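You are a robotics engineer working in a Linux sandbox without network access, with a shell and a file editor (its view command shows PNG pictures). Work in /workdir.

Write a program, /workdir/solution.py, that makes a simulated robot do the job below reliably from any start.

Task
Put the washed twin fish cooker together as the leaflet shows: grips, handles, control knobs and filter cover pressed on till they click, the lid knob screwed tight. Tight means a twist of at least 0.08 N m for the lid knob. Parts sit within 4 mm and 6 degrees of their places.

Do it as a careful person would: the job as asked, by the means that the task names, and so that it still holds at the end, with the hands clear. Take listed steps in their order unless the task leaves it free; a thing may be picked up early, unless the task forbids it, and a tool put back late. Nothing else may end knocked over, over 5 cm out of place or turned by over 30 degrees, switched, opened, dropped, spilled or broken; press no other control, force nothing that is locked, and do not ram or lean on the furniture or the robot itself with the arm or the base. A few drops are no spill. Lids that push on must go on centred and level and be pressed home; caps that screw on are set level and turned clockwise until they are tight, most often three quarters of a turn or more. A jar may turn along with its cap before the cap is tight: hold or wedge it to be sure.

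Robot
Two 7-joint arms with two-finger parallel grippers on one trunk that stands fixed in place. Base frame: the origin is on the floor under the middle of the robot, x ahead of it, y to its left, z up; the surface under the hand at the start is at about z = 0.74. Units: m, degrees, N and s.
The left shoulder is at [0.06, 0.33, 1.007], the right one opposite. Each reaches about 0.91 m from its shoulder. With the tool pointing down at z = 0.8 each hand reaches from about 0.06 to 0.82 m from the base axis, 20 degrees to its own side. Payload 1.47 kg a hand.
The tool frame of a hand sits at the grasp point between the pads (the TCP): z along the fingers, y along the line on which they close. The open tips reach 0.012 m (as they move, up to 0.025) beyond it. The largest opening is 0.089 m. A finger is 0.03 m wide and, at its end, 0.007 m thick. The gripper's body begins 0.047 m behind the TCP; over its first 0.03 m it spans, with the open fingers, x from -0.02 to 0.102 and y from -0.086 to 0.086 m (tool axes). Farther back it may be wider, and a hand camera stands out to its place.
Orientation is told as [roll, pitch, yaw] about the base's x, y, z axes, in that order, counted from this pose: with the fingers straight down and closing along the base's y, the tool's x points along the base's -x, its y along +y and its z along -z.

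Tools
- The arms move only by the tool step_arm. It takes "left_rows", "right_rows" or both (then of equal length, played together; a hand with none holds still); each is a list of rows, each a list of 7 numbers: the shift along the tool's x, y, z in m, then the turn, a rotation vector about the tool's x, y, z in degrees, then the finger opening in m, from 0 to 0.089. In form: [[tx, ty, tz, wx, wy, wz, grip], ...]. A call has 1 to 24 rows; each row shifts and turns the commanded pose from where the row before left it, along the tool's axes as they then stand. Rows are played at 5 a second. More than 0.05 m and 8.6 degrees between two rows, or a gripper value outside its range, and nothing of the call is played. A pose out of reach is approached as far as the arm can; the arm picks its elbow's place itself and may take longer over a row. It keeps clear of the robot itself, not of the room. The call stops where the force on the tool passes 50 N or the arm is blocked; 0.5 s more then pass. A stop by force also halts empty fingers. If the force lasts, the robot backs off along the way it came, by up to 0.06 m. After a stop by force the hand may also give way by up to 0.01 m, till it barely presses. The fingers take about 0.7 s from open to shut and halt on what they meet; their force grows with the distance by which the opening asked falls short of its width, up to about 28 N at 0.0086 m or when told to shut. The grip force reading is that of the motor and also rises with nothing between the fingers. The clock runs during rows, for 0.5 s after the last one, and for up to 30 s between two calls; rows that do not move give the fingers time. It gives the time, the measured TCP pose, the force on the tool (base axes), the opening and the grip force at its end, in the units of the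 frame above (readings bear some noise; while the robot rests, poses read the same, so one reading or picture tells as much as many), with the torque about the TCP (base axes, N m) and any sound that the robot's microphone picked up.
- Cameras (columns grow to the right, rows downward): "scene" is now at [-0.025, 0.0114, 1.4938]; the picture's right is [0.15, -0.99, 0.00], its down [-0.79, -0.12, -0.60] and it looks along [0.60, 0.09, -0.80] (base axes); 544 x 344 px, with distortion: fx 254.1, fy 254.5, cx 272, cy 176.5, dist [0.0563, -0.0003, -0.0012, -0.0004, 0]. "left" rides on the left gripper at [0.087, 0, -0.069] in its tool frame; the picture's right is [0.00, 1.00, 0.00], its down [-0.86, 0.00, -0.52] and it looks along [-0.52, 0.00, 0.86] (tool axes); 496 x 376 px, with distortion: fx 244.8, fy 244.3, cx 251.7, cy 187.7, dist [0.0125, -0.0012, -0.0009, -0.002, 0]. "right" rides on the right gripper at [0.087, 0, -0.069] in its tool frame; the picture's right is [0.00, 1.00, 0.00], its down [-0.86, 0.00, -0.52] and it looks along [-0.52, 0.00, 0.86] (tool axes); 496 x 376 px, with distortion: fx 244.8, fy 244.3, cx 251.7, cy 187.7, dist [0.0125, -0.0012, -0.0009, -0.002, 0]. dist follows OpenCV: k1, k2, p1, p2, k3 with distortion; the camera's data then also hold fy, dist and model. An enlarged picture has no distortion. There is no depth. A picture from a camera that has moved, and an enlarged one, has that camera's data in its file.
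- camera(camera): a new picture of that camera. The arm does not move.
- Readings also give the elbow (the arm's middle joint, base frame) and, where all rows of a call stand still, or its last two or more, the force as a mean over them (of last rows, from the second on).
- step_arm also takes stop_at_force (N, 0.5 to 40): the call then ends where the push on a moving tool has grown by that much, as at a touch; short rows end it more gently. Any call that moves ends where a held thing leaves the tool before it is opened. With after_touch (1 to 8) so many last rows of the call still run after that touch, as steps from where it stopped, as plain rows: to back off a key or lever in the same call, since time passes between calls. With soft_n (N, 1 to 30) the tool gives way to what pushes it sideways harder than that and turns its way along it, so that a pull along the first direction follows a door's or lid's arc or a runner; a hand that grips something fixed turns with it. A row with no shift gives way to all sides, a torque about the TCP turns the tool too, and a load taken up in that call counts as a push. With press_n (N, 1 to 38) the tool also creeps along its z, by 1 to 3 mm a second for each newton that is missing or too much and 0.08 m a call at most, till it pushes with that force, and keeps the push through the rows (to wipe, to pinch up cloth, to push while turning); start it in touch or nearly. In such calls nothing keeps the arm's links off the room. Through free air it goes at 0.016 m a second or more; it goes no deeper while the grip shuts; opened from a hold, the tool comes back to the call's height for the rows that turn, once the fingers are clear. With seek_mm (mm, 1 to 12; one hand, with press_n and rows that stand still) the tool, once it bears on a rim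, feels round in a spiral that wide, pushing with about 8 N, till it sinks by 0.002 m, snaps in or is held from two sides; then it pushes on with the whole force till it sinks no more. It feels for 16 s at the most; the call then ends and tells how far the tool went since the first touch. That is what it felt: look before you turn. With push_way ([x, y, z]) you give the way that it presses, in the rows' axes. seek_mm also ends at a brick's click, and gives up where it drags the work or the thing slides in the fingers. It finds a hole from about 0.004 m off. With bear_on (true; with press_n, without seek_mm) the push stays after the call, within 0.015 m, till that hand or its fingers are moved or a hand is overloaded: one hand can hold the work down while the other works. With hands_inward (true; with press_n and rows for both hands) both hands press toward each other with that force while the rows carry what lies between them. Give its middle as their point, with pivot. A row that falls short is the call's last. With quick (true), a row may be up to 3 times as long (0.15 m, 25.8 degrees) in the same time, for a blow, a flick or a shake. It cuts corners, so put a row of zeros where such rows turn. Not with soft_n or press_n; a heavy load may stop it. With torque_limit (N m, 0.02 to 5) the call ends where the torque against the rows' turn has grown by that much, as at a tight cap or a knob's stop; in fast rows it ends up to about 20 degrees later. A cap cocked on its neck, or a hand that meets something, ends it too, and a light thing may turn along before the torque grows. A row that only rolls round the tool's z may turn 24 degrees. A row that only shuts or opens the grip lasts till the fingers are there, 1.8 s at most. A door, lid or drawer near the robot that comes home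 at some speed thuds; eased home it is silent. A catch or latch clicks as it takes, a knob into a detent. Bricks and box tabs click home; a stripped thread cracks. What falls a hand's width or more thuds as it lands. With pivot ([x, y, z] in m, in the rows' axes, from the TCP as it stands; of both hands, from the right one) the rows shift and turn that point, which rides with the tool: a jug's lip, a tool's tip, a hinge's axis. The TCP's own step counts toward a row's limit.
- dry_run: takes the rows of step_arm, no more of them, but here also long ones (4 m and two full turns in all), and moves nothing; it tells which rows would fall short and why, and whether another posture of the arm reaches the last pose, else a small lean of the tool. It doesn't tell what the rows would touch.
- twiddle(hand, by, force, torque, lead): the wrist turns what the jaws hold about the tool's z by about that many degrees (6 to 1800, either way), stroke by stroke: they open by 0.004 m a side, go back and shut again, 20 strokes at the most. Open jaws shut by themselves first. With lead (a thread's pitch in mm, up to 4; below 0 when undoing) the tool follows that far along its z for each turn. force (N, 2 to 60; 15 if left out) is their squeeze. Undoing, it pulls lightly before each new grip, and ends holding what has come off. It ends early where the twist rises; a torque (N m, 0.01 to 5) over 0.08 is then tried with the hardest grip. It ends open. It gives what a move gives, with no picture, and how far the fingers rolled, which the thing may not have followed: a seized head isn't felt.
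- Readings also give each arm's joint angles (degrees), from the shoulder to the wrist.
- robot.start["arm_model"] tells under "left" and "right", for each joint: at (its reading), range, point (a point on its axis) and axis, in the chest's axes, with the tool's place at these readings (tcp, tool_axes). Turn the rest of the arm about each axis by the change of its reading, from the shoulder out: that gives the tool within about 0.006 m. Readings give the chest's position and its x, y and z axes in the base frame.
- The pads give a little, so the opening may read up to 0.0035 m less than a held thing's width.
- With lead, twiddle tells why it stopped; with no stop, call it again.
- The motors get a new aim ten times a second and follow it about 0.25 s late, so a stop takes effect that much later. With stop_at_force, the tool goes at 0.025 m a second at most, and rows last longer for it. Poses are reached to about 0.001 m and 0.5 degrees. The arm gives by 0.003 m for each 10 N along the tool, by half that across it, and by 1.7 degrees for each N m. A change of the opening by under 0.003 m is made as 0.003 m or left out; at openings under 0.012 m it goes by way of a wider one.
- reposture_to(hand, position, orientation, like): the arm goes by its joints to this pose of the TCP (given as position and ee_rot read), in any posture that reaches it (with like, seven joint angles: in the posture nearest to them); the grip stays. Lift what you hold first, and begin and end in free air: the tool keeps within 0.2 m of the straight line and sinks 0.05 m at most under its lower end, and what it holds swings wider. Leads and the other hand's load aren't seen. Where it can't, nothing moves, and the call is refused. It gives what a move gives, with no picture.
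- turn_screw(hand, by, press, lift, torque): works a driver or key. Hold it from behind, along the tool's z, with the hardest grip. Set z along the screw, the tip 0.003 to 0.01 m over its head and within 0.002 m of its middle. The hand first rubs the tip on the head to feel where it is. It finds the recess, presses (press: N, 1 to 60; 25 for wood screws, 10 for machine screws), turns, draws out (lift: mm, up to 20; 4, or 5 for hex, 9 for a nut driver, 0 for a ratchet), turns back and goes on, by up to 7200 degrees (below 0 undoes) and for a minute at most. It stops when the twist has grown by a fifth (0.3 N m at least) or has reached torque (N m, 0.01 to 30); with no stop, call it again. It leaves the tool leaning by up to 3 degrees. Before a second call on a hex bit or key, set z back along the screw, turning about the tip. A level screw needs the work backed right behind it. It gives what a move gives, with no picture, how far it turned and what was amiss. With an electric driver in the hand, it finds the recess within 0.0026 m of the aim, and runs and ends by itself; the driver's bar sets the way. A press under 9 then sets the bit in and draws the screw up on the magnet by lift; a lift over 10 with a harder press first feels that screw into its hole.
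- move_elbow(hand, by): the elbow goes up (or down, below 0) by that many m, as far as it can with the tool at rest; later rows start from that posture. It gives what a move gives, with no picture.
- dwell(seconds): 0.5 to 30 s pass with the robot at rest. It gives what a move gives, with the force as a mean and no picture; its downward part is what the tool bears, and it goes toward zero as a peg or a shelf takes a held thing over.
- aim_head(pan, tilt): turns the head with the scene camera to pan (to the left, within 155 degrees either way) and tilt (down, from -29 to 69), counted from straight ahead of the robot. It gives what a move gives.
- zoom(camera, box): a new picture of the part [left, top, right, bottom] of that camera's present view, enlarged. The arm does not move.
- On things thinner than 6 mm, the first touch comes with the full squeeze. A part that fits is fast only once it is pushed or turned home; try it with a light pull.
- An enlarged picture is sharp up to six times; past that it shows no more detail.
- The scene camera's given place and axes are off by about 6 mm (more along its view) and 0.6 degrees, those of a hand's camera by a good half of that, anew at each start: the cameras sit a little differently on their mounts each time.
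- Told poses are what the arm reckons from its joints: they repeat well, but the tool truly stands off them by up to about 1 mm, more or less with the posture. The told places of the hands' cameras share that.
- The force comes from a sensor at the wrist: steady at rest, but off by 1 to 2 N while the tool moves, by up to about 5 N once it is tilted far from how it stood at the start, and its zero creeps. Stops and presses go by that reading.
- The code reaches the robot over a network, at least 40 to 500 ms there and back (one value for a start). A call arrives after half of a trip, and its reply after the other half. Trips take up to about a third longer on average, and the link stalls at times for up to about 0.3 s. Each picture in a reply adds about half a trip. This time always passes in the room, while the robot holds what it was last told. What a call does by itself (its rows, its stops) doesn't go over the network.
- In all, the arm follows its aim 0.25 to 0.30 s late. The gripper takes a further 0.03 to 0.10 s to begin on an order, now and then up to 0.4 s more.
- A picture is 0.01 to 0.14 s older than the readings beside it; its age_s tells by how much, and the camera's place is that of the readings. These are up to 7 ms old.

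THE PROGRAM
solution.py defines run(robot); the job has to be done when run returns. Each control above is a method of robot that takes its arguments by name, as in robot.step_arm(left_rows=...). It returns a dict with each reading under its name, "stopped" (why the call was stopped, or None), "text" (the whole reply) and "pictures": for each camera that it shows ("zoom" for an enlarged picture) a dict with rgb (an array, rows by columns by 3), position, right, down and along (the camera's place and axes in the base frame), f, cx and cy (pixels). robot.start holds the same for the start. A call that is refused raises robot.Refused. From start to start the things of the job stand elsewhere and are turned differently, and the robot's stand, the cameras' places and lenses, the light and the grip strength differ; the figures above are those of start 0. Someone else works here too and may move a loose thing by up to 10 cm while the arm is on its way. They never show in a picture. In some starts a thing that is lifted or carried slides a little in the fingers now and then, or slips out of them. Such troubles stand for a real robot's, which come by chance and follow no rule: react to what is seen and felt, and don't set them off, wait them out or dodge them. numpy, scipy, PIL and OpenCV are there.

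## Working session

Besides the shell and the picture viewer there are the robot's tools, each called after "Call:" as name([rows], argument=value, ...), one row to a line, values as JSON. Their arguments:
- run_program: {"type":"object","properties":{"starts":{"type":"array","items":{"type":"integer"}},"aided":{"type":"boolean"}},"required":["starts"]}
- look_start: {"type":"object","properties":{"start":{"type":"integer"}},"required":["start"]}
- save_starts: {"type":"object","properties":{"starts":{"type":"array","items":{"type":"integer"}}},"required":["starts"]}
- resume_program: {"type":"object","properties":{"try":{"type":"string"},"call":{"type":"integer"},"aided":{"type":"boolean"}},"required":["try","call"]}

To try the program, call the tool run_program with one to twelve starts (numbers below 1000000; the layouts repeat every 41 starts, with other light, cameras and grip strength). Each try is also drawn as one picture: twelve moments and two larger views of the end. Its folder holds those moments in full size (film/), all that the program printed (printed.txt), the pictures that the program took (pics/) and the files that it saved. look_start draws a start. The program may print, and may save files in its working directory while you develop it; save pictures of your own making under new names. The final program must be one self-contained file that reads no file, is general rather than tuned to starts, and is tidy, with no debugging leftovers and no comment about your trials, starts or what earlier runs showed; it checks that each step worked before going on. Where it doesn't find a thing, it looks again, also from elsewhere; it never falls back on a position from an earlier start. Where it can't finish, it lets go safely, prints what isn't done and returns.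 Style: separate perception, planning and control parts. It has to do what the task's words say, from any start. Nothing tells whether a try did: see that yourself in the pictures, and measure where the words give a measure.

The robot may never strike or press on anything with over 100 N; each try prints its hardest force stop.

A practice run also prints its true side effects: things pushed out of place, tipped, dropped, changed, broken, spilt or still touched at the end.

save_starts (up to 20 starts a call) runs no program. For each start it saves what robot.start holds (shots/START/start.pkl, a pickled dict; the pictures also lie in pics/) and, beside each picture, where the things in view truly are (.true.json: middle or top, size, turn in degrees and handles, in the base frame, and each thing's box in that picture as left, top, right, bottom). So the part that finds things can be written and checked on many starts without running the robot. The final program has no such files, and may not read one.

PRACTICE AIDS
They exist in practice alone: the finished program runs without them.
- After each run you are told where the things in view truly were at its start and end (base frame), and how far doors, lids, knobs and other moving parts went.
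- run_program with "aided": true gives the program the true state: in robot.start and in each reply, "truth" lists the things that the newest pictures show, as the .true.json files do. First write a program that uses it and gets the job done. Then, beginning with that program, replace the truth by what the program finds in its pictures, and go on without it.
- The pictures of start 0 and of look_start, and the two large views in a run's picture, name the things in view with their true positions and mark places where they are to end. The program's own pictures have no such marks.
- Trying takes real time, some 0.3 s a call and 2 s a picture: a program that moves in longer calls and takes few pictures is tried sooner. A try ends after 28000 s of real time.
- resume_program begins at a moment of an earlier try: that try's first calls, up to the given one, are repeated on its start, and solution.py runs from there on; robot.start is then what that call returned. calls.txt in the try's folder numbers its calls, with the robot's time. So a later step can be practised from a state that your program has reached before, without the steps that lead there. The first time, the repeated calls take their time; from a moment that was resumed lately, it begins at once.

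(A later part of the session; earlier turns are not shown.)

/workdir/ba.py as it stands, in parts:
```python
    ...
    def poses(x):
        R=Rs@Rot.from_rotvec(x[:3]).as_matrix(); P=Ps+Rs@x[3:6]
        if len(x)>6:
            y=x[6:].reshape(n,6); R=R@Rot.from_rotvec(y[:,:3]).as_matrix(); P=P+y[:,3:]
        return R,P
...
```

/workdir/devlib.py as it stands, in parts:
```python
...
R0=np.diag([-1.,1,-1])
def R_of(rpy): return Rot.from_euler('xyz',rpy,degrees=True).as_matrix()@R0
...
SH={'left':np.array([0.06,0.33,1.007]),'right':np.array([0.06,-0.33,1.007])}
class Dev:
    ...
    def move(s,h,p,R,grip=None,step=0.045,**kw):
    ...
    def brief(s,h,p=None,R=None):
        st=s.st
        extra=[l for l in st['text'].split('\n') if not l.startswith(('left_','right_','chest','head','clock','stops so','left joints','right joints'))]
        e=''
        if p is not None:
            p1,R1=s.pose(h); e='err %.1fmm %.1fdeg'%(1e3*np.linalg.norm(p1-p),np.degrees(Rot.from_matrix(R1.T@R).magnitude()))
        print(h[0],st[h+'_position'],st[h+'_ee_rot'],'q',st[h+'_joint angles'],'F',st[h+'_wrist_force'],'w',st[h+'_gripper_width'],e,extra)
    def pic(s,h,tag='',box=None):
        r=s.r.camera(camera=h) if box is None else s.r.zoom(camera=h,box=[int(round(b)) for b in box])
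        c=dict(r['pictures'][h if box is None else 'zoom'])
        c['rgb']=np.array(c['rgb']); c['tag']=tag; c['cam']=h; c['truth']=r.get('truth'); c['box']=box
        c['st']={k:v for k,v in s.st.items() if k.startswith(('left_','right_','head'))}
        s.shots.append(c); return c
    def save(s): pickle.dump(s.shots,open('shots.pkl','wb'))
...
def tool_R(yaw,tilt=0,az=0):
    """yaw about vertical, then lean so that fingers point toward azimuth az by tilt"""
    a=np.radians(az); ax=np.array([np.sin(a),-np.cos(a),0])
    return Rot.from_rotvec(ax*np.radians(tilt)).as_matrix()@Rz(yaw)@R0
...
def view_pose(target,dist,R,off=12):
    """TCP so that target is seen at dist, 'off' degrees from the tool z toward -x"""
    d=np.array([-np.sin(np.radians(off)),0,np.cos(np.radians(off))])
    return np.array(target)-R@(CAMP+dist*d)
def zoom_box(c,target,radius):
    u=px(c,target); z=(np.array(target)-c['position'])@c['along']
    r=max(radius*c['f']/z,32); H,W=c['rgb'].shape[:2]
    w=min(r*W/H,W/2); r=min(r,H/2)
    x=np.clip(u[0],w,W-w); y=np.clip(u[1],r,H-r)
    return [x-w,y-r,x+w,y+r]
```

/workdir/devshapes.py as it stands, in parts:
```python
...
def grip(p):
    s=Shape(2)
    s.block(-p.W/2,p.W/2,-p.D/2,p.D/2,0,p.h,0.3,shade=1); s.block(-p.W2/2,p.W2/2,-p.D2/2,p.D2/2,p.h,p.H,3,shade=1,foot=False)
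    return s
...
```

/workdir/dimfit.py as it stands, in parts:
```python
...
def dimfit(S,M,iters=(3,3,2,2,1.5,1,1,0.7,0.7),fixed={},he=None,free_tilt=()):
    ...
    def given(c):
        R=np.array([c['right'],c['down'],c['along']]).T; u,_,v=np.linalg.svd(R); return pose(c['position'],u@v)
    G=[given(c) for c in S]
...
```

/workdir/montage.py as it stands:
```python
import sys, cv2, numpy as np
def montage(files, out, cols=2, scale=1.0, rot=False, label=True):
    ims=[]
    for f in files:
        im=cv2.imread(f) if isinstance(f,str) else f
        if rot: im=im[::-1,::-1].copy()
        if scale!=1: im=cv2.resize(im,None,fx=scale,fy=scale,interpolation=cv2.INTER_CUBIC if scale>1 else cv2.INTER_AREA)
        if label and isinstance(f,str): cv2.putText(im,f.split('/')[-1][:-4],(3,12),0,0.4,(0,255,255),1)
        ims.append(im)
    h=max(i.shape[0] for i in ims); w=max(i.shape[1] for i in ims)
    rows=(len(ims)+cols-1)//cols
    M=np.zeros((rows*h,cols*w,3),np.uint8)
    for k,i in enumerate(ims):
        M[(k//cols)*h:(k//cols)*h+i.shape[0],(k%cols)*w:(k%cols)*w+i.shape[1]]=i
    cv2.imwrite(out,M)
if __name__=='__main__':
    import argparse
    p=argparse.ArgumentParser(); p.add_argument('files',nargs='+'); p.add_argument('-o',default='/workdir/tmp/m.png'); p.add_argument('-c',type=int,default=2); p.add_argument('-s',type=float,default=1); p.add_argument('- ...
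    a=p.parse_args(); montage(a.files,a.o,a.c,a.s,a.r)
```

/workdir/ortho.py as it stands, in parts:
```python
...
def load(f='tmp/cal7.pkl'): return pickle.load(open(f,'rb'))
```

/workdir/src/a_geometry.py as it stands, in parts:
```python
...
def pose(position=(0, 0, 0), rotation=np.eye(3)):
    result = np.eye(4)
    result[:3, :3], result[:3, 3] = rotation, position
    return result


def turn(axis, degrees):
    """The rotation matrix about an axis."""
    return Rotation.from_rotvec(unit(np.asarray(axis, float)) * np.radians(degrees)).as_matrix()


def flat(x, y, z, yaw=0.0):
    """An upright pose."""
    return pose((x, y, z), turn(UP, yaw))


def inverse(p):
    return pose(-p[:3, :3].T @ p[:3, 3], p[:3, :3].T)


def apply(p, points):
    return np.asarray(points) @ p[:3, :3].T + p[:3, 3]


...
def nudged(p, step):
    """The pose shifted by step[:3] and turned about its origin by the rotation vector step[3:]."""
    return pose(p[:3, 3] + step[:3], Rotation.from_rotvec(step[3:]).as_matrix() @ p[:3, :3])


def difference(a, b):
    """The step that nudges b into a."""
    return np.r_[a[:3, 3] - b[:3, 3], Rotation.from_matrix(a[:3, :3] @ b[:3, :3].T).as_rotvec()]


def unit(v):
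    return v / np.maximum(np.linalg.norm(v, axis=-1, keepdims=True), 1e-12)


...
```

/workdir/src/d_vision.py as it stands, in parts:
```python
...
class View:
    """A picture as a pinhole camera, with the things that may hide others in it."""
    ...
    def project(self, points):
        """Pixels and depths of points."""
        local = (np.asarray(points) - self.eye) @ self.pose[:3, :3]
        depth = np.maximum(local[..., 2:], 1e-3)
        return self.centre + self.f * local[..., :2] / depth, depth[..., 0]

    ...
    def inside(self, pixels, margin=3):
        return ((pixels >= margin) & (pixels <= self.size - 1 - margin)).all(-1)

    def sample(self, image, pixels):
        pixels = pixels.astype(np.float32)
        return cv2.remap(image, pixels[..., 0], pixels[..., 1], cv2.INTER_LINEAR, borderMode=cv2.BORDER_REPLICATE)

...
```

View /workdir/tmp/m.png

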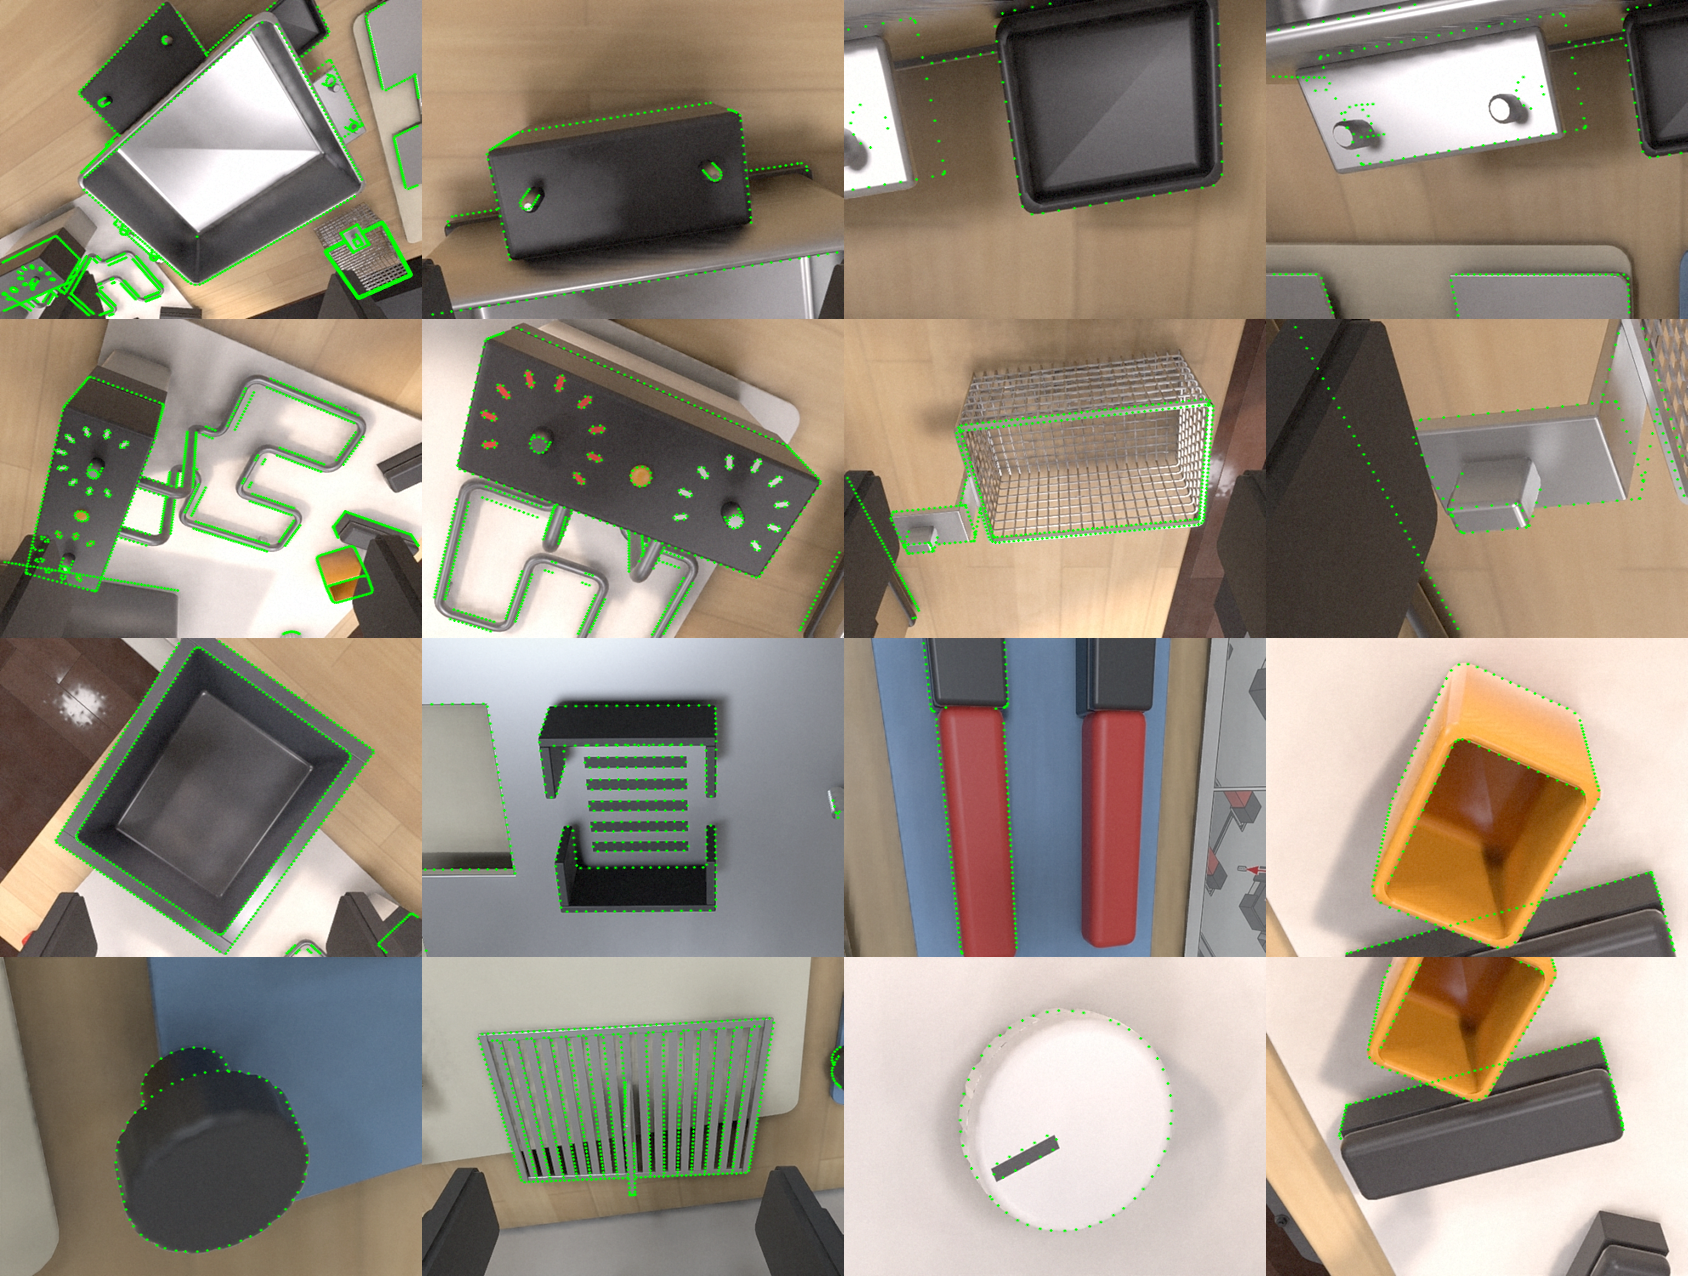

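```bash
cd /workdir; python3 - <<'EOF'
from devshapes import *
import pickle
from montage import montage
ims=[]
for s in (0,4,12,1):
    st=pickle.load(open(f'shots/{s}/start.pkl','rb')); c=st['pictures']['scene']
    v=View(c,pose(c['position'],np.array([c['right'],c['down'],c['along']]).T))
    y,x=np.meshgrid(np.arange(1.2,-0.7,-0.0025),np.arange(1.15,0.1,-0.0025))
    px,_=v.project(np.stack([x,y,0.74+0*x],-1))
    im=v.sample(v.rgb[...,::-1].copy(),px); im[~v.inside(px,0)]=0
    for Y in np.arange(-0.6,1.2,0.1):
        u=int(round((1.2-Y)/0.0025)); im[::4,u]=(0,255,0); cv2.putText(im,'%.1f'%Y,(u-10,415),0,0.35,(0,255,255),1)
    for X in np.arange(0.2,1.11,0.1):
        u=int(round((1.15-X)/0.0025)); im[u,::4]=(0,255,0); cv2.putText(im,'%.1f'%X,(0,u+3),0,0.35,(0,255,255),1)
    ims.append(im)
montage(ims,'tmp/m.png',2)
am=st['arm_model']
for h in am:
    m=am[h]; P=np.array(m['point']);A=unit(np.array(m['axis'])); q=np.array(m['at'])
    T=np.eye(4)
    for i in range(7):
        pts=apply(T,P[i]); ax=T[:3,:3]@A[i]; print(h,i+1,pts.round(4),ax.round(3))
        R=turn(ax,-q[i]); T=pose(pts-R@pts,R)@T
    print(apply(T,m['tcp']).round(4),(T[:3,:3]@np.array(m['tool_axes']).T).round(3).tolist())
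EOF
```

```text
left 1 [0.06 0.33 0.  ] [ 0.  0. -1.]
left 2 [0.06 0.33 0.  ] [0. 1. 0.]
left 3 [0.0601 0.33   0.293 ] [-0.  0. -1.]
left 4 [0.1125 0.33   0.293 ] [0. 1. 0.]
left 5 [0.0351 0.3301 0.6356] [-0.  0. -1.]
left 6 [0.0351 0.3301 0.6356] [0. 1. 0.]
left 7 [-0.0409  0.33    0.7326] [-0. -0. -1.]
[-0.0409  0.3301  0.8824] [[-1.0, 0.0, 0.0], [-0.0, -1.0, 0.0], [0.0, 0.0, 1.0]]
right 1 [ 0.06 -0.33  0.  ] [0. 0. 1.]
right 2 [ 0.06 -0.33  0.  ] [0. 1. 0.]
right 3 [ 0.06  -0.33   0.293] [0. 0. 1.]
right 4 [ 0.1126 -0.33    0.293 ] [0. 1. 0.]
right 5 [ 0.0351 -0.33    0.6355] [0. 0. 1.]
right 6 [ 0.0351 -0.33    0.6355] [0. 1. 0.]
right 7 [-0.0409 -0.33    0.7325] [ 0. -0.  1.]
[-0.041  -0.3299  0.8823] [[-1.0, -0.0, 0.0], [0.0, -1.0, -0.0], [0.0, -0.0, 1.0]]
```

View /workdir/tmp/m.png

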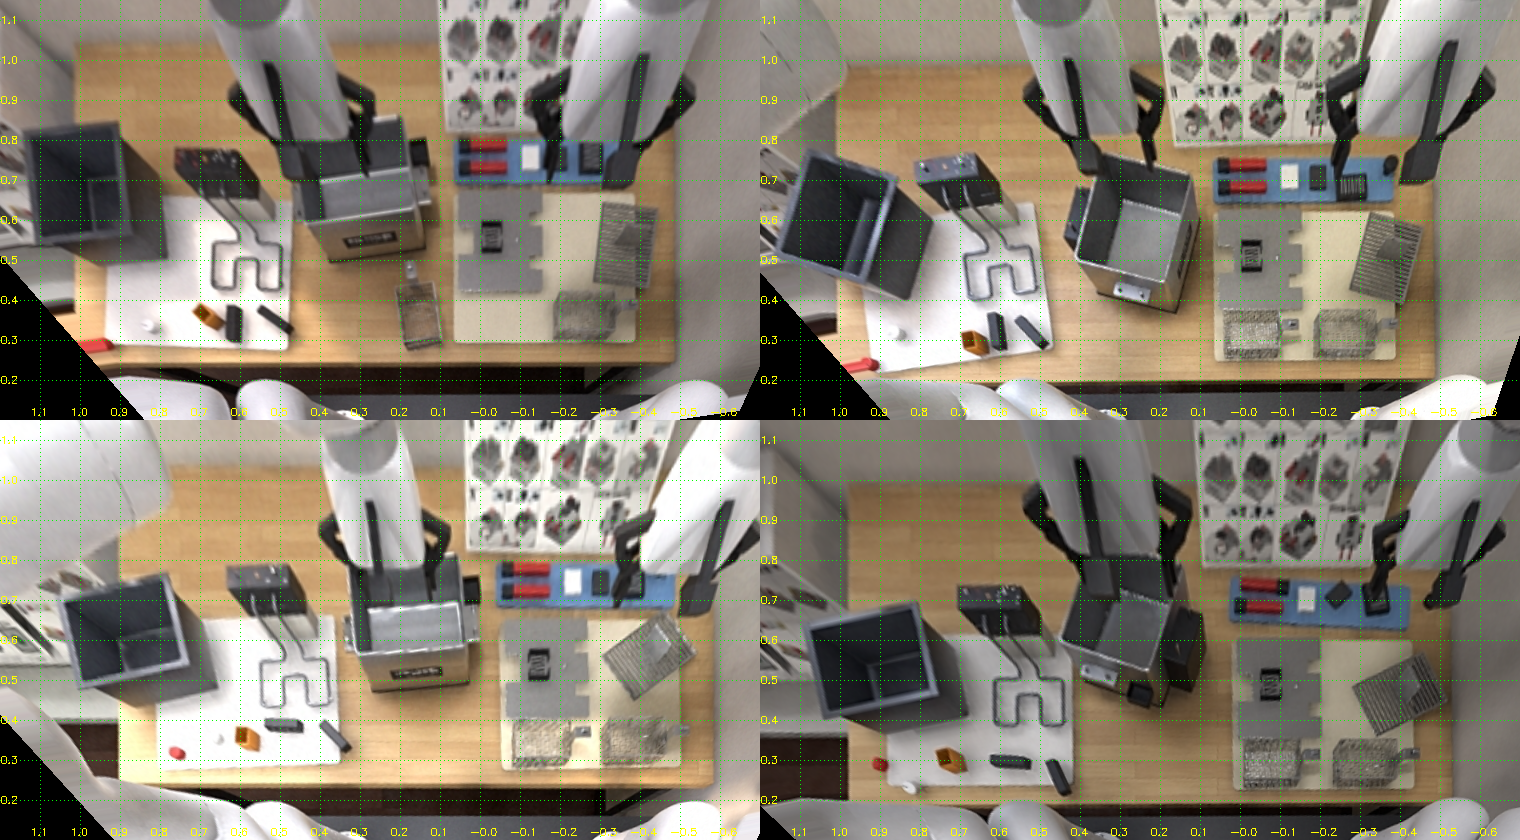

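```bash
cd /workdir
cat > src/f_arm.py <<'EOF'

# ======================================================================================
# Planning
# ======================================================================================


def dot(a, b):
    return (a * b).sum(-1, keepdims=True)


def signed_angle(a, b, axis):
    return np.degrees(np.arctan2(dot(np.cross(a, b), axis), dot(a, b)))[..., 0]


@dataclass
class Postures:
    """Postures of one arm for a row of tool poses."""
    joints: np.ndarray
    elbows: np.ndarray
    wrists: np.ndarray
    slack: np.ndarray


class Arm:
    """The kinematics of one arm, taken from the robot's own description."""

    def __init__(self, description, chest):
        self.limits = np.array(description["range"], float)
        points = apply(chest, description["point"])
        axes = unit(np.array(description["axis"]) @ chest[:3, :3].T)
        undo = np.eye(4)
        for i, reading in enumerate(description["at"]):
            points[i], axes[i] = apply(undo, points[i]), undo[:3, :3] @ axes[i]
            rotation = turn(axes[i], -reading)
            undo = pose(points[i] - rotation @ points[i], rotation) @ undo
        self.points, self.axes = points, axes
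        self.stretched = undo @ chest @ pose(description["tcp"], np.array(description["tool_axes"]).T)
        self.shoulder = points[0]
        self.sense = np.sign(axes[:, 1] + axes[:, 2])
        self.upper, self.fore = (points[3] - points[0])[::2], (points[4] - points[3])[::2]
        self.hand = (self.stretched[:3, 3] - points[4])[::2]

    def forward(self, joints):
        """Tool poses, elbows and wrists for rows of joint angles."""
        joints = np.atleast_2d(joints)
        moved, marks = np.tile(np.eye(4), (len(joints), 1, 1)), []
        for point, axis, angles in zip(self.points, self.axes, joints.T):
            marks.append(moved[:, :3, :3] @ point + moved[:, :3, 3])
            link = np.tile(np.eye(4), (len(joints), 1, 1))
            link[:, :3, :3] = Rotation.from_rotvec(np.radians(angles)[:, None] * axis).as_matrix()
            link[:, :3, 3] = point - link[:, :3, :3] @ point
            moved = moved @ link
        return moved @ self.stretched, marks[3], marks[4]

    def solve(self, tools, swivel):
        """Postures with the elbow up, swung to the left by the swivel; slack is the reach to spare."""
        tools = np.reshape(tools, (-1, 4, 4))
        forward = tools[:, :3, 2]
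        heel = tools[:, :3, 3] - self.hand[1] * forward
        upper, fore = np.linalg.norm(self.upper), np.linalg.norm(self.fore)
        pitch_axis = unit(np.cross(heel - self.shoulder, forward))
        for _ in range(8):
            wrists = heel - self.hand[0] * np.cross(pitch_axis, forward)
            span = np.linalg.norm(wrists - self.shoulder, axis=1, keepdims=True)
            line = (wrists - self.shoulder) / span
            level = unit(np.cross(UP, line))
            lift = np.cos(np.radians(swivel)) * np.cross(line, level) + np.sin(np.radians(swivel)) * level
            hinge = np.cross(lift, line)
            cosine = np.clip((upper ** 2 + span ** 2 - fore ** 2) / (2 * upper * span), -1, 1)
            elbows = self.shoulder + upper * (cosine * line + np.sqrt(1 - cosine ** 2) * lift)
            upper_axis = self._link_axis(unit(elbows - self.shoulder), hinge, self.upper)
            fore_axis = self._link_axis(unit(wrists - elbows), hinge, self.fore)
            pitch_axis = unit(np.cross(fore_axis, forward) + 0.15 * pitch_axis)
        shoulder_axis = unit(np.cross(UP, upper_axis) + 1e-6 * hinge)
        shoulder_axis *= np.where(dot(shoulder_axis, hinge) < -0.75, -1, 1) if swivel else np.sign(dot(shoulder_axis, hinge))
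        joints = np.stack([signed_angle(np.array([0, 1.0, 0]), shoulder_axis, UP),
                           signed_angle(UP, upper_axis, shoulder_axis),
                           signed_angle(shoulder_axis, hinge, upper_axis),
                           signed_angle(upper_axis, fore_axis, hinge),
                           signed_angle(hinge, pitch_axis, fore_axis),
                           signed_angle(fore_axis, forward, pitch_axis),
                           signed_angle(pitch_axis, -tools[:, :3, 1], forward)], 1)
        return Postures(joints * self.sense, elbows, wrists, upper + fore - span[:, 0])

    @staticmethod
    def _link_axis(direction, hinge, link):
        """The roll axis of a link whose far joint is set off to the side."""
        side, length = unit(link)
        return length * direction - side * np.cross(hinge, direction)

EOF
cat > tmp/t.py <<'EOF'
import sys; sys.path.insert(0,'/workdir')
for _f in ('a_geometry','f_arm'): exec(open(f'/workdir/src/{_f}.py').read())
import pickle
from devlib import R_of, tool_R
st=pickle.load(open('shots/0/start.pkl','rb'))
chest=pose(st['chest position'],np.array(st['chest axes']).T)
A={h:Arm(st['arm_model'][h],chest) for h in('left','right')}
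for h in A:
  for sw in (0,20):
    T=np.array([pose(p,tool_R(y,t,az)) for p,y,t,az in (([0.5,0.1,0.9],170,0,0),([0.3,0.0,1.0],100,20,40),([0.7,0.0,0.8],-100,30,0),([0.35,-0.2,1.1],-100,0,0))])
    P=A[h].solve(T,sw); F,e,w=A[h].forward(P.joints)
    print(h,sw,[np.round(gap(a,b),4).tolist() for a,b in zip(T,F)],P.joints.round(0).tolist(),P.slack.round(3))
S=[c for c in pickle.load(open('runs/007_start0/shots.pkl','rb')) if c['box'] is None]
def jac(arm,q):
    Q=np.tile(q,(8,1)); Q[1:]+=np.eye(7)*0.01; F=arm.forward(Q)[0]
    return F[0],np.array([difference(f,F[0]) for f in F[1:]]).T/0.01
for a,b in zip(S,S[1:]):
    h=a['cam']
    if b['cam']!=h: continue
    q=np.array(a['st'][h+'_joint angles']); T0=pose(a['st'][h+'_position'],R_of(a['st'][h+'_ee_rot'])); T1=pose(b['st'][h+'_position'],R_of(b['st'][h+'_ee_rot']))
    d=difference(T1,T0)
    for s in np.linspace(0,1,60):
        F,J=jac(A[h],q); q=q+np.linalg.pinv(J)@difference(nudged(T0,d*s),F)
    print((q-b['st'][h+'_joint angles']).round(0), np.round(np.array(b['st'][h+'_joint angles'])-a['st'][h+'_joint angles']))
EOF
python3 tmp/t.py
```

```text
left 0 [[0.0003, 0.0245], [0.0002, 0.0248], [0.0004, 0.0254], [0.0003, 0.0221]] [[28.0, 9.0, 0.0, 117.0, -0.0, 54.0, 18.0], [64.0, -10.0, -0.0, 123.0, -20.0, 73.0, -9.0], [29.0, 46.0, 0.0, 87.0, -36.0, 24.0, 139.0], [61.0, 31.0, 0.0, 52.0, -0.0, 97.0, 141.0]] [0.206 0.23  0.098 0.021]
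left 20 [[0.0003, 0.0245], [0.0003, 0.0236], [0.0004, 0.0243], [0.0003, 0.0218]] [[-33.0, 21.0, 66.0, 116.0, -23.0, 57.0, 34.0], [-50.0, 20.0, 122.0, 121.0, -35.0, 81.0, 4.0], [10.0, 50.0, 26.0, 84.0, -63.0, 35.0, 152.0], [45.0, 34.0, 31.0, 52.0, -17.0, 98.0, 149.0]] [0.202 0.223 0.09  0.02 ]
right 0 [[0.0002, 0.0241], [0.0002, 0.0226], [0.0002, 0.0275], [0.0001, 0.0225]] [[44.0, 31.0, 0.0, 85.0, -0.0, 64.0, 54.0], [56.0, -27.0, 0.0, 144.0, -8.0, 44.0, 141.0], [29.0, 46.0, 0.0, 87.0, -36.0, 24.0, -21.0], [24.0, -31.0, -0.0, 123.0, -0.0, 87.0, -56.0]] [0.092 0.325 0.098 0.232]
right 20 [[0.0002, 0.0253], [0.0002, 0.0246], [0.0002, 0.0285], [0.0001, 0.024]] [[70.0, 36.0, -34.0, 84.0, 21.0, 66.0, 42.0], [22.0, -32.0, 31.0, 143.0, 16.0, 46.0, 122.0], [51.0, 50.0, -27.0, 89.0, 7.0, 20.0, -48.0], [-6.0, -34.0, 21.0, 123.0, 12.0, 89.0, -69.0]] [0.09  0.323 0.104 0.231]
[ 1.  1. -1. -0.  1.  0. -1.] [ -6.   2.  -7.  19.   6. -17.  19.]
[-0. -0.  0.  0. -0. -0.  0.] [ 10.   5. -13.   2.   7.   3.  56.]
[-0. -0.  1.  0. -1. -0.  0.] [ -1.   4.   5. -29.   1.  19.   9.]
[ 0.  0. -0. -0.  0.  0. -0.] [  4.   7.  -0.  20.  18. -36.  16.]
[ 0.  0. -0.  0.  1.  0. -0.] [19.  2. -8.  1. -2. 13. 55.]
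[ 0.  1. -1. -0.  1.  0. -0.] [-20.  -4.  -5. -18.  -7.  27.  21.]
[ 0. -0.  0.  0. -0. -0. -0.] [ -9.  20.  12. -36.  14.   3.  49.]
[-0. -1.  1.  0. -1. -1.  0.] [  6. -14. -14.  58.  -7. -18. -49.]
[-0.  0. -0. -0.  0.  0. -0.] [-21.  -2.   2. -14.  -3.   8.  -9.]
[ 0. -0.  0.  0. -0. -0.  0.] [ -2.  -3.  -4.  12.  -2.  -6. -13.]
[-0.  0.  0.  0.  0.  0. -0.] [  2.  -6.  14.  -4.  -9.  -4. -55.]
[ 0.  1. -1.  0.  1.  0. -1.] [  5. -11.  -3.   7.  -9.  -2. -18.]
[ 0.  0. -0. -0.  0.  0. -0.] [  4. -10.  12.   9. -11. -10. -54.]
[ 1.  0. -1.  0.  1.  0. -0.] [-52.  25.   9. -42.  19.   6. -21.]
[-0. -0.  0.  0. -0. -0.  0.] [ 14.   1. -17.  16.  15. -13.  90.]
[ 4. -1. -4.  6.  3. -1. -2.] [-40.  20.  11. -57.   2.  27.  52.]
[ -81.   57.   10. -158.   23.   51.   43.] [ 28. -24.  -6.  81. -13. -24. -42.]
[ 0.  0. -0. -0.  0.  0. -0.] [-18.  -6.  19.  -5. -14.  -3. -93.]
[-2.  1.  2.  0.  1. -0. -1.] [ 29. -51.  -0.  46. -41. -10.  48.]
[ 1.  0. -1.  0. -0.  0.  0.] [-9. 15.  7. -6. 13. -5. 89.]
[ 1. -0. -1.  0. -0. -0.  0.] [ 38. -21.  42.   6.   4.  16.   6.]
[ 1. -0. -1.  0. -0.  0.  0.] [ 13.  16.  -4.  -5.  -2. -10. -78.]
[ 1.  0. -1.  0.  1.  0. -0.] [  7.  13. -12. -13.   6.   1.  83.]
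[-2. -0.  2.  0. -1. -0.  0.] [ 14. -12. -12.  13.   2.  -0.  70.]
[ 0. -0. -1.  0.  1. -0. -0.] [-22.  18.  15.  -9.  -1. -29. -77.]
[ 0. -0. -1.  0.  1. -0. -0.] [-16.   1.  20.  -1. -18.   0. -80.]
[-1.  0.  1.  0. -1.  0.  1.] [-13.  -9.  -4.  17.   1.  -8. -14.]
[ 1. -0. -1.  0.  1. -0. -0.] [ 13.  -3. -17.   2.  17.   1.  75.]
[ 0. -0. -0.  0. -0.  0. -0.] [ -2. -22.  -4.   9.  -7.  32.  -2.]
[ 1. -0. -1.  0.  0. -0. -0.] [  1.   4.   7.   0.  -0.  -4. -72.]
```

```bash
cd /workdir
cat > solution.py <<'EOF'
import sys,time; sys.path.insert(0,'/workdir')
for _f in ('a_geometry','f_arm'): exec(open(f'/workdir/src/{_f}.py').read())
from devlib import *
def run(robot):
    t0=time.time()
    d=Dev(robot); st=robot.start
    chest=pose(st['chest position'],np.array(st['chest axes']).T)
    A={h:Arm(st['arm_model'][h],chest) for h in('left','right')}
    def still(h,n=2):
        d.st=robot.step_arm(**{h+'_rows':[[0]*6+[min(d.grip[h],0.089)]]*n})
    def swing(h,p,R):
        P=A[h].solve(pose(p,R),20 if h=='right' else 0); q=P.joints[0]
        c0=d.st['clock']; t1=time.time()
        if P.slack[0]<0.005: print('no reach',p); return False
        try: d.st=robot.reposture_to(hand=h,position=[float(x) for x in p],orientation=Rot.from_matrix(R@R0).as_euler('xyz',degrees=True).tolist(),like=q.tolist())
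        except robot.Refused as e: print('refused',e); return False
        print('dq',(q-d.st[h+'_joint angles']).round(0),'dt %.1f real %.1f'%(d.st['clock']-c0,time.time()-t1),end=' '); d.brief(h,p,R); return True
    def shot(h,tag,t,dist,yaw,tilt,rad,az=None,off=20):
        t=np.array(t); az=np.degrees(np.arctan2(*(t-SH[h])[1::-1])) if az is None else az
        R=tool_R(yaw,tilt,az); p=view_pose(t,dist,R,off)
        if not swing(h,p,R): return
        still(h); c=d.pic(h,tag)
        for tt,rr in rad: d.pic(h,tag,zoom_box(c,t if tt is None else tt,rr))
    swing('right',np.array([0.55,-0.25,1.1]),tool_R(-170))
    swing('left',np.array([0.33,0.22,0.9]),tool_R(160))
    for i in range(3): still('left'); d.brief('left'); print(robot.camera(camera='left')['pictures']['left']['position'])
    d.move('left',[0.33,0.22,0.85],tool_R(160))
    for i in range(3): still('left',1); d.brief('left')
    for w in (0.089,0.06,0.03,0.012,0.0):
        d.grip['left']=w; still('left',5); d.pic('left','fingers')
        d.move('left',[0.33,0.22,0.775],tool_R(160))
        d.move('left',[0.33,0.22,0.74],tool_R(160),step=0.002,stop_at_force=3)
        d.st=robot.dwell(seconds=0.5); print('touch',w,end=' '); d.brief('left')
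        d.move('left',[0.33,0.22,0.85],tool_R(160))
    d.grip['left']=0.089
    d.move('left',[0.33,0.22,1.0],tool_R(160))
    T={t['name']+str(i):t for i,t in enumerate(st['truth'])}
    H=flat(0.51,0.24,0.74,-15)
    tr=[t for t in st['truth'] if 'housing' in t['name']][0]; H=flat(*tr['centre'][:2],0.74,tr['yaw'])@pose((-0.0065,-0.027,0)); y0=tr['yaw']
    L=lambda *a: apply(H,np.array(a)*MM)
    shot('left','housing',L(137,0,95),0.22,y0+180,0,[(None,0.06),(L(140,70,75),0.04)],off=45)
    shot('left','housing',L(137,-15,95),0.2,y0+120,0,[(None,0.05)],off=5)
    shot('left','housing',L(137,-15,95),0.2,y0+240,0,[(None,0.05),(L(140,70,75),0.04)],off=10)
    shot('left','housing',L(0,130,95),0.22,y0+270,0,[(None,0.07)],off=45)
    shot('left','housing',L(0,0,110),0.3,y0+200,0,[(None,0.16)],off=15)
    shot('left','housing',L(-137,-15,95),0.2,y0+240,10,[(None,0.05)],off=10)
    shot('left','housing',L(-137,-15,95),0.2,y0+120,10,[(None,0.05)],off=10)
    tr=[t for t in st['truth'] if 'heater' in t['name']][0]; H=flat(*tr['centre'][:2],0.748,tr['yaw']); y0=tr['yaw']
    shot('left','heater',L(0,40,70),0.32,y0+180,0,[(None,0.09)],off=55)
    shot('left','heater',L(0,0,40),0.3,y0+270,0,[(None,0.13)],off=20)
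    shot('left','heater',L(0,40,70),0.32,y0+360,0,[(None,0.09)],off=55)
    tr=[t for t in st['truth'] if 'pot' in t['name']][0]; H=flat(*tr['centre'][:2],0.748,tr['yaw']); y0=tr['yaw']
    shot('left','pot',L(0,-90,70),0.3,100,0,[(None,0.1)],off=55)
    tr=sorted([t for t in st['truth'] if 'basket' in t['name'] and 'fry' in t['name']],key=lambda t:-t['centre'][1])[0]; H=flat(*tr['centre'][:2],0.748,tr['yaw']); y0=tr['yaw']
    swing('left',np.array([0.4,0.3,1.1]),tool_R(160))
    shot('left','basket',L(0,-65,80),0.22,180,0,[(None,0.035),(L(0,0,40),0.09)],off=45)
    shot('left','basket',L(0,-65,80),0.2,110,0,[(None,0.035),(L(0,0,40),0.09)],off=10)
    tr=[t for t in st['truth'] if 'cooker lid' in t['name']][0]; H=flat(*tr['centre'][:2],0.748,tr['yaw']); y0=tr['yaw']
    shot('left','lid',L(0,100,5),0.18,270,0,[(None,0.06),(L(0,0,10),0.06)],off=55)
    d.save(); print('real',time.time()-t0)
EOF
```

```text
(no output)
```

Call:
run_program(starts=[4], aided=true)

```text
start 4: the program ran to its end; ended at 147 s after 110 calls; force stops 3, the hardest at 56 N; side effects: twin case is still touched; picture: runs/008_start4/film.png
truly, at the start (base frame, m): fish cooker housing middle [0.513, 0.244, 0.802], turned -15.0 degrees; enamel oil pot middle [0.522, 0.864, 0.798], turned -18.0 degrees; heater unit middle [0.509, 0.589, 0.817], turned -82.0 degrees; element guard middle [0.491, -0.369, 0.778], turned -16.0 degrees; small fry basket middle [0.289, -0.048, 0.795], turned 0.0 degrees; small fry basket middle [0.289, -0.268, 0.795], turned 0.0 degrees; drip cup middle [0.281, 0.633, 0.768], turned -80.0 degrees; fish cooker lid middle [0.486, -0.055, 0.763], turned 0.0 degrees; grease filter middle [0.69, -0.13, 0.752], turned 0.0 degrees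; charcoal filter middle [0.69, -0.2, 0.752], turned 0.0 degrees; red heat knob middle [0.238, 0.902, 0.756], turned -42.0 degrees; white timer knob middle [0.312, 0.835, 0.756], turned -142.0 degrees; basket handle middle [0.663, -0.013, 0.757], turned 0.0 degrees; side grip middle [0.314, 0.588, 0.76], turned -82.0 degrees; basket handle middle [0.717, -0.013, 0.757], turned 0.0 degrees; side grip middle [0.311, 0.504, 0.76], turned -48.0 degrees
truly, at the end (base frame, m): fish cooker housing middle [0.528, 0.256, 0.802], turned -10.0 degrees; enamel oil pot middle [0.522, 0.864, 0.798], turned -18.0 degrees; heater unit middle [0.509, 0.589, 0.817], turned -82.0 degrees; element guard middle [0.491, -0.369, 0.778], turned -16.0 degrees; small fry basket middle [0.289, -0.048, 0.795], turned 0.0 degrees; small fry basket middle [0.289, -0.268, 0.795], turned 0.0 degrees; fish cooker lid middle [0.486, -0.055, 0.763], turned 0.0 degrees; grease filter middle [0.69, -0.13, 0.752], turned 0.0 degrees; charcoal filter middle [0.69, -0.2, 0.752], turned 0.0 degrees; red heat knob middle [0.238, 0.902, 0.756], turned -42.0 degrees; basket handle middle [0.663, -0.013, 0.757], turned 0.0 degrees; side grip middle [0.314, 0.588, 0.76], turned -82.0 degrees; basket handle middle [0.717, -0.013, 0.757], turned 0.0 degrees; side grip middle [0.311, 0.504, 0.76], turned -48.0 degrees; filter cover middle [0.663, -0.282, 0.754], turned 92.0 degrees; lid knob middle [0.705, -0.372, 0.762], turned -87.0 degrees
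.1, 0.3] w 0.0889 err 0.5mm 0.4deg []
dq [-1.  0.  1. -0. -0.  0.  0.] dt 4.7 real 1.7 l [0.5911, 0.1328, 0.963] [0.1, 0.1, -135.1] q [21.1, 18.7, -0.9, 93.6, 0.3, 67.6, 65.1] F [0.1, 0.0, 0.1] w 0.0889 err 0.2mm 0.2deg []
dq [-1.  0.  1. -0. -0.  0.  0.] dt 4.1 real 1.1 l [0.5516, 0.41, 0.9216] [0.2, -0.1, -105.2] q [-8.3, 7.9, -1.1, 115.2, 0.4, 56.8, 65.2] F [-0.1, -0.2, 0.1] w 0.0889 err 1.5mm 0.3deg []
dq [ 0.  0. -0. -0.  0.  0.  0.] dt 3.9 real 1.4 l [0.4904, 0.2197, 1.0707] [0.0, 0.1, -175.1] q [14.0, -6.9, 0.3, 107.4, 0.0, 79.4, 19.2] F [0.0, 0.0, 0.1] w 0.0889 err 0.9mm 0.1deg []
dq [ 1.  0. -1. -0. -1.  0.  1.] dt 3.3 real 1.0 l [0.3056, 0.2097, 0.9563] [8.9, 4.8, -134.7] q [26.8, -50.2, 0.6, 161.0, -1.6, 59.4, 72.9] F [0.2, 0.2, 0.3] w 0.0889 err 0.4mm 0.1deg []
dq [-1. -0.  1.  0.  1. -0. -1.] dt 4.9 real 1.7 l [0.329, 0.2972, 0.9562] [-8.3, 5.2, 104.9] q [6.4, -50.7, -0.8, 161.1, 1.4, 60.1, -69.5] F [0.3, 0.0, 0.2] w 0.0889 err 0.1mm 0.4deg []
dq [-3. -0.  3.  0. -1. -0.  1.] dt 3.6 real 1.1 l [0.5729, 0.4211, 0.932] [0.3, 0.1, 97.9] q [-7.0, 11.7, -3.4, 108.3, 0.9, 60.3, -92.8] F [-0.1, 0.1, 0.0] w 0.0889 err 0.6mm 0.3deg []
dq [-0.  0.  0. -0. -0.  0.  0.] dt 3.5 real 1.1 l [0.5243, 0.5913, 1.0014] [0.1, 0.2, -171.9] q [-29.3, 10.9, -0.1, 97.9, 0.2, 71.0, -21.5] F [0.1, -0.1, 0.1] w 0.0889 err 0.5mm 0.2deg []
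dq [-2. -0.  2.  0. -1. -0.  1.] dt 3.9 real 1.4 l [0.5244, 0.7686, 0.9326] [0.0, -0.1, -82.0] q [-41.8, 35.7, -2.4, 72.8, 1.5, 71.6, 53.9] F [0.2, 0.0, 0.2] w 0.0889 err 0.6mm 0.1deg []
dq [ 2.  0. -3.  0.  1.  0. -1.] dt 5.5 real 2.2 l [0.5221, 0.6223, 0.9214] [0.0, -0.1, 100.1] q [-34.7, 16.8, 2.7, 103.2, -1.0, 59.9, -111.5] F [0.3, 0.2, 0.2] w 0.0889 err 0.5mm 0.1deg []
dq [ 0.  0. -0. -0.  0.  0.  0.] dt 4.1 real 1.3 l [0.3994, 0.2998, 1.0996] [-0.2, 0.0, 159.8] q [5.0, -26.3, 0.2, 120.3, -0.1, 85.9, -15.0] F [-0.3, 0.1, 0.1] w 0.0889 err 0.7mm 0.3deg []
dq [ 1. -0. -1. -0.  0.  0. -0.] dt 2.5 real 1.1 l [0.3569, -0.1129, 0.9139] [0.0, -0.1, 180.0] q [55.5, 14.9, 0.7, 107.1, -0.1, 58.0, 56.2] F [-0.3, 0.1, 0.1] w 0.0889 err 0.9mm 0.1deg []
dq [ 8.  0. -8. -0. -1.  0.  1.] dt 3.9 real 1.1 l [0.2713, -0.0635, 0.9559] [0.2, 0.2, 109.9] q [53.9, -3.8, 7.6, 123.1, 0.9, 60.5, -9.1] F [0.1, 0.0, 0.3] w 0.0889 err 0.4mm 0.3deg []
dq [-2.  0.  1.  1.  1. -0. -1.] dt 5.2 real 1.7 l [0.4888, 0.0994, 0.7937] [1.0, 0.5, -90.4] q [29.6, 18.3, -1.1, 125.1, -1.0, 35.9, 119.0] F [0.6, -7.3, 7.7] w 0.0889 err 9.3mm 1.2deg []
real 117.57487511634827
```

```bash
cd /workdir; cut -c1-330 runs/008_start4/printed.txt | head -38 | sed 's/ q \[[^]]*\]//' | grep -v '^l \[0.33.*0.7[67].*\[\]$' | cut -c1-260
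```

```text
dq [ 2.  2. -3. -0.  2.  0. -2.] dt 3.7 real 4.7 r [0.5504, -0.25, 1.1001] [0.0, 0.0, -170.1] F [0.1, -0.4, -0.1] w 0.0889 err 0.4mm 0.1deg []
dq [ 1. -0. -0.  0. -1. -0.  1.] dt 4.1 real 5.0 l [0.3304, 0.2204, 0.9001] [0.2, -0.1, 160.0] F [0.1, 0.0, 0.2] w 0.0889 err 0.6mm 0.2deg []
l [0.3303, 0.2203, 0.9001] [0.2, -0.1, 159.9] F [-0.1, 0.1, 0.3] w 0.0889  []
[0.4118 0.1909 0.9696]
l [0.3303, 0.2203, 0.9001] [0.2, -0.1, 159.9] F [0.1, 0.0, 0.1] w 0.0889  []
[0.4118 0.1909 0.9696]
l [0.3303, 0.2203, 0.9001] [0.2, -0.1, 159.9] F [0.1, 0.0, 0.2] w 0.0889  []
[0.4118 0.1909 0.9696]
l [0.3296, 0.2196, 0.8493] [-0.1, 0.0, 159.9] F [-0.2, -0.1, 0.2] w 0.0889 err 0.9mm 0.1deg []
l [0.3296, 0.2195, 0.8496] [0.0, 0.2, 159.9] F [-0.1, 0.1, 0.2] w 0.0889  []
l [0.3296, 0.2195, 0.8496] [0.0, 0.2, 159.9] F [-0.1, 0.1, 0.4] w 0.0889  []
l [0.3296, 0.2195, 0.8496] [0.0, 0.2, 159.9] F [0.0, 0.0, 0.4] w 0.0889  []
l [0.3313, 0.219, 0.842] [-0.3, 0.2, 160.0] F [-0.6, 0.5, 1.7] w 0.0889 err 67.0mm 0.4deg ['stopped in row 2 (left hand): the force on the tool passed its limit at 50 N (the readings are from after the stop); the commanded pose is now the measured one']
l [0.3313, 0.2193, 0.8422] [-0.1, 0.2, 159.9] F [-0.2, 0.2, 0.6] w 0.0889 err 102.2mm 0.2deg ["stopped in row 2 (left hand): the force on the tool changed by as much as was asked; the commanded pose now lies on the row's line, as far along as the tool got"]
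touch 0.089 l [0.3314, 0.2192, 0.8422] [-0.1, 0.2, 159.9] F [0.0, 0.3, 0.5] w 0.0889  []
l [0.3296, 0.22, 0.8496] [0.0, 0.2, 159.9] F [0.0, -0.1, -0.2] w 0.0889 err 0.6mm 0.2deg []
l [0.3362, 0.2197, 0.8452] [-1.1, 1.5, 160.5] F [0.5, -0.3, 0.4] w 0.0631 err 70.5mm 1.9deg ['stopped in row 2 (left hand): the force on the tool passed its limit at 50 N (the readings are from after the stop); the commanded pose is now the measured one']
l [0.3365, 0.2196, 0.8478] [-1.2, 1.6, 160.6] F [-0.9, -0.8, 1.9] w 0.0601 err 108.0mm 2.1deg ["stopped in row 2 (left hand): the force on the tool changed by as much as was asked; the commanded pose now lies on the row's line, as far along as the tool got"]
touch 0.06 l [0.3365, 0.2193, 0.8476] [-1.1, 1.7, 160.6] F [-0.9, -0.8, 2.0] w 0.0601  []
l [0.33, 0.2201, 0.8506] [0.4, 0.1, 159.8] F [0.7, -0.9, 1.7] w 0.0596 err 0.6mm 0.5deg []
l [0.3387, 0.2165, 0.7949] [-0.4, 2.7, 160.8] F [-7.6, 0.9, 44.3] w 0.0299 err 22.0mm 2.8deg []
l [0.3394, 0.2167, 0.7951] [-0.5, 3.2, 161.0] F [-0.7, 0.5, 1.2] w 0.0297 err 56.0mm 3.4deg ["stopped in row 2 (left hand): the force on the tool changed by as much as was asked; the commanded pose now lies on the row's line, as far along as the tool got"]
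touch 0.03 l [0.3394, 0.2167, 0.7952] [-0.5, 3.2, 161.0] F [-0.7, 0.4, 0.5] w 0.0297  []
l [0.3297, 0.2202, 0.8493] [-0.1, 0.1, 160.0] F [-0.4, 0.1, -0.2] w 0.0297 err 0.8mm 0.1deg []
l [0.331, 0.2192, 0.7844] [-0.2, 0.8, 160.0] F [1.3, -0.6, 1.1] w 0.0117 err 9.5mm 0.8deg ['stopped in row 2 (left hand): the force on the tool passed its limit at 56 N (the readings are from after the stop); the commanded pose is now the measured one']
l [0.3323, 0.2173, 0.7835] [0.0, 0.2, 159.8] F [0.2, 0.1, 0.2] w 0.0117 err 43.6mm 0.3deg ["stopped in row 1 (left hand): the force on the tool changed by as much as was asked; the commanded pose now lies on the row's line, as far along as the tool got"]
touch 0.012 l [0.3324, 0.2173, 0.7837] [0.2, -0.1, 159.8] F [0.2, 0.0, 0.8] w 0.0117  []
l [0.3299, 0.2203, 0.8499] [-0.1, 0.1, 159.8] F [0.1, -0.2, -0.1] w 0.0117 err 0.3mm 0.2deg []
l [0.3334, 0.2173, 0.783] [-0.2, 1.1, 160.3] F [-2.8, -1.2, 18.3] w 0.0 err 9.1mm 1.2deg []
l [0.3335, 0.2174, 0.7828] [-0.3, 1.6, 160.3] F [-0.1, 0.3, 1.3] w 0.0 err 43.0mm 1.7deg ["stopped in row 2 (left hand): the force on the tool changed by as much as was asked; the commanded pose now lies on the row's line, as far along as the tool got"]
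touch 0.0 l [0.3337, 0.2173, 0.7829] [-0.2, 1.4, 160.3] F [0.0, -0.1, 0.4] w 0.0  []
l [0.3293, 0.2201, 0.8497] [0.1, 0.4, 159.8] F [-0.4, -0.2, 0.3] w 0.0 err 0.8mm 0.5deg []
l [0.332, 0.2199, 1.0008] [-0.2, -0.2, 160.0] F [0.2, -0.4, 0.3] w 0.0889 err 2.2mm 0.3deg []
dq [-0. -0.  1.  1. -0. -0.  0.] dt 2.8 real 1.5 l [0.6986, 0.167, 0.9214] [-0.1, -0.2, 164.9] F [0.1, -0.1, 0.2] w 0.0889 err 0.7mm 0.2deg []
dq [ 1.  0. -1. -0.  0.  0.  0.] dt 3.9 real 1.1 l [0.6101, 0.2373, 0.965] [-0.3, 0.2, 104.9] F [0.0, 0.1, 0.3] w 0.0889 err 0.5mm 0.4deg []
dq [-1.  0.  1. -0. -0.  0.  0.] dt 4.7 real 1.7 l [0.5911, 0.1328, 0.963] [0.1, 0.1, -135.1] F [0.1, 0.0, 0.1] w 0.0889 err 0.2mm 0.2deg []
dq [-1.  0.  1. -0. -0.  0.  0.] dt 4.1 real 1.1 l [0.5516, 0.41, 0.9216] [0.2, -0.1, -105.2] F [-0.1, -0.2, 0.1] w 0.0889 err 1.5mm 0.3deg []
dq [ 0.  0. -0. -0.  0.  0.  0.] dt 3.9 real 1.4 l [0.4904, 0.2197, 1.0707] [0.0, 0.1, -175.1] F [0.0, 0.0, 0.1] w 0.0889 err 0.9mm 0.1deg []
```

```bash
cd /workdir
python3 - <<'EOF'
from devshapes import *
import pickle
from devlib import R_of
from montage import montage
S=pickle.load(open('runs/008_start4/shots.pkl','rb'))
L=[]
for c in S:
    if c['box'] is None:
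        h=c['cam']; T=pose(c['st'][h+'_position'],R_of(c['st'][h+'_ee_rot'])); C=pose(c['position'],np.array([c['right'],c['down'],c['along']]).T)
        X=inverse(T)@C; L.append(np.r_[X[:3,3]*1e3,Rotation.from_matrix(X[:3,:3]).as_euler('xyz',degrees=True)])
L=np.array(L); print(L.mean(0).round(3),L.std(0).round(3))
print(' '.join(f"{i}:{c['tag']}{'' if c['box'] is None else 'Z'}" for i,c in enumerate(S)))
ims=[]
for i in (0,1,2,4,6,9,15,22,24,29,31,33,34,39,40,17):
    if i>=len(S): continue
    im=S[i]['rgb'][...,::-1].copy(); im=((im/255.)**0.7*255).astype('u1'); cv2.putText(im,str(i),(3,14),0,0.5,(0,255,255),1); ims.append(im)
montage(ims,'tmp/m.png',4,0.8)
EOF
```

```text
[ 8.6603e+01 -1.2300e-01 -6.9681e+01 -3.1136e+01 -3.1000e-02  8.9986e+01] [0.325 0.261 0.117 0.039 0.039 0.025]
0:fingers 1:fingers 2:fingers 3:fingers 4:fingers 5:housing 6:housingZ 7:housingZ 8:housing 9:housingZ 10:housing 11:housingZ 12:housingZ 13:housing 14:housingZ 15:housing 16:housingZ 17:housing 18:housingZ 19:housing 20:housingZ 21:heater 22:heaterZ 23:heater 24:heaterZ 25:heater 26:heaterZ 27:pot 28:potZ 29:basket 30:basketZ 31:basketZ 32:basket 33:basketZ 34:basketZ 35:lid 36:lidZ 37:lidZ
```

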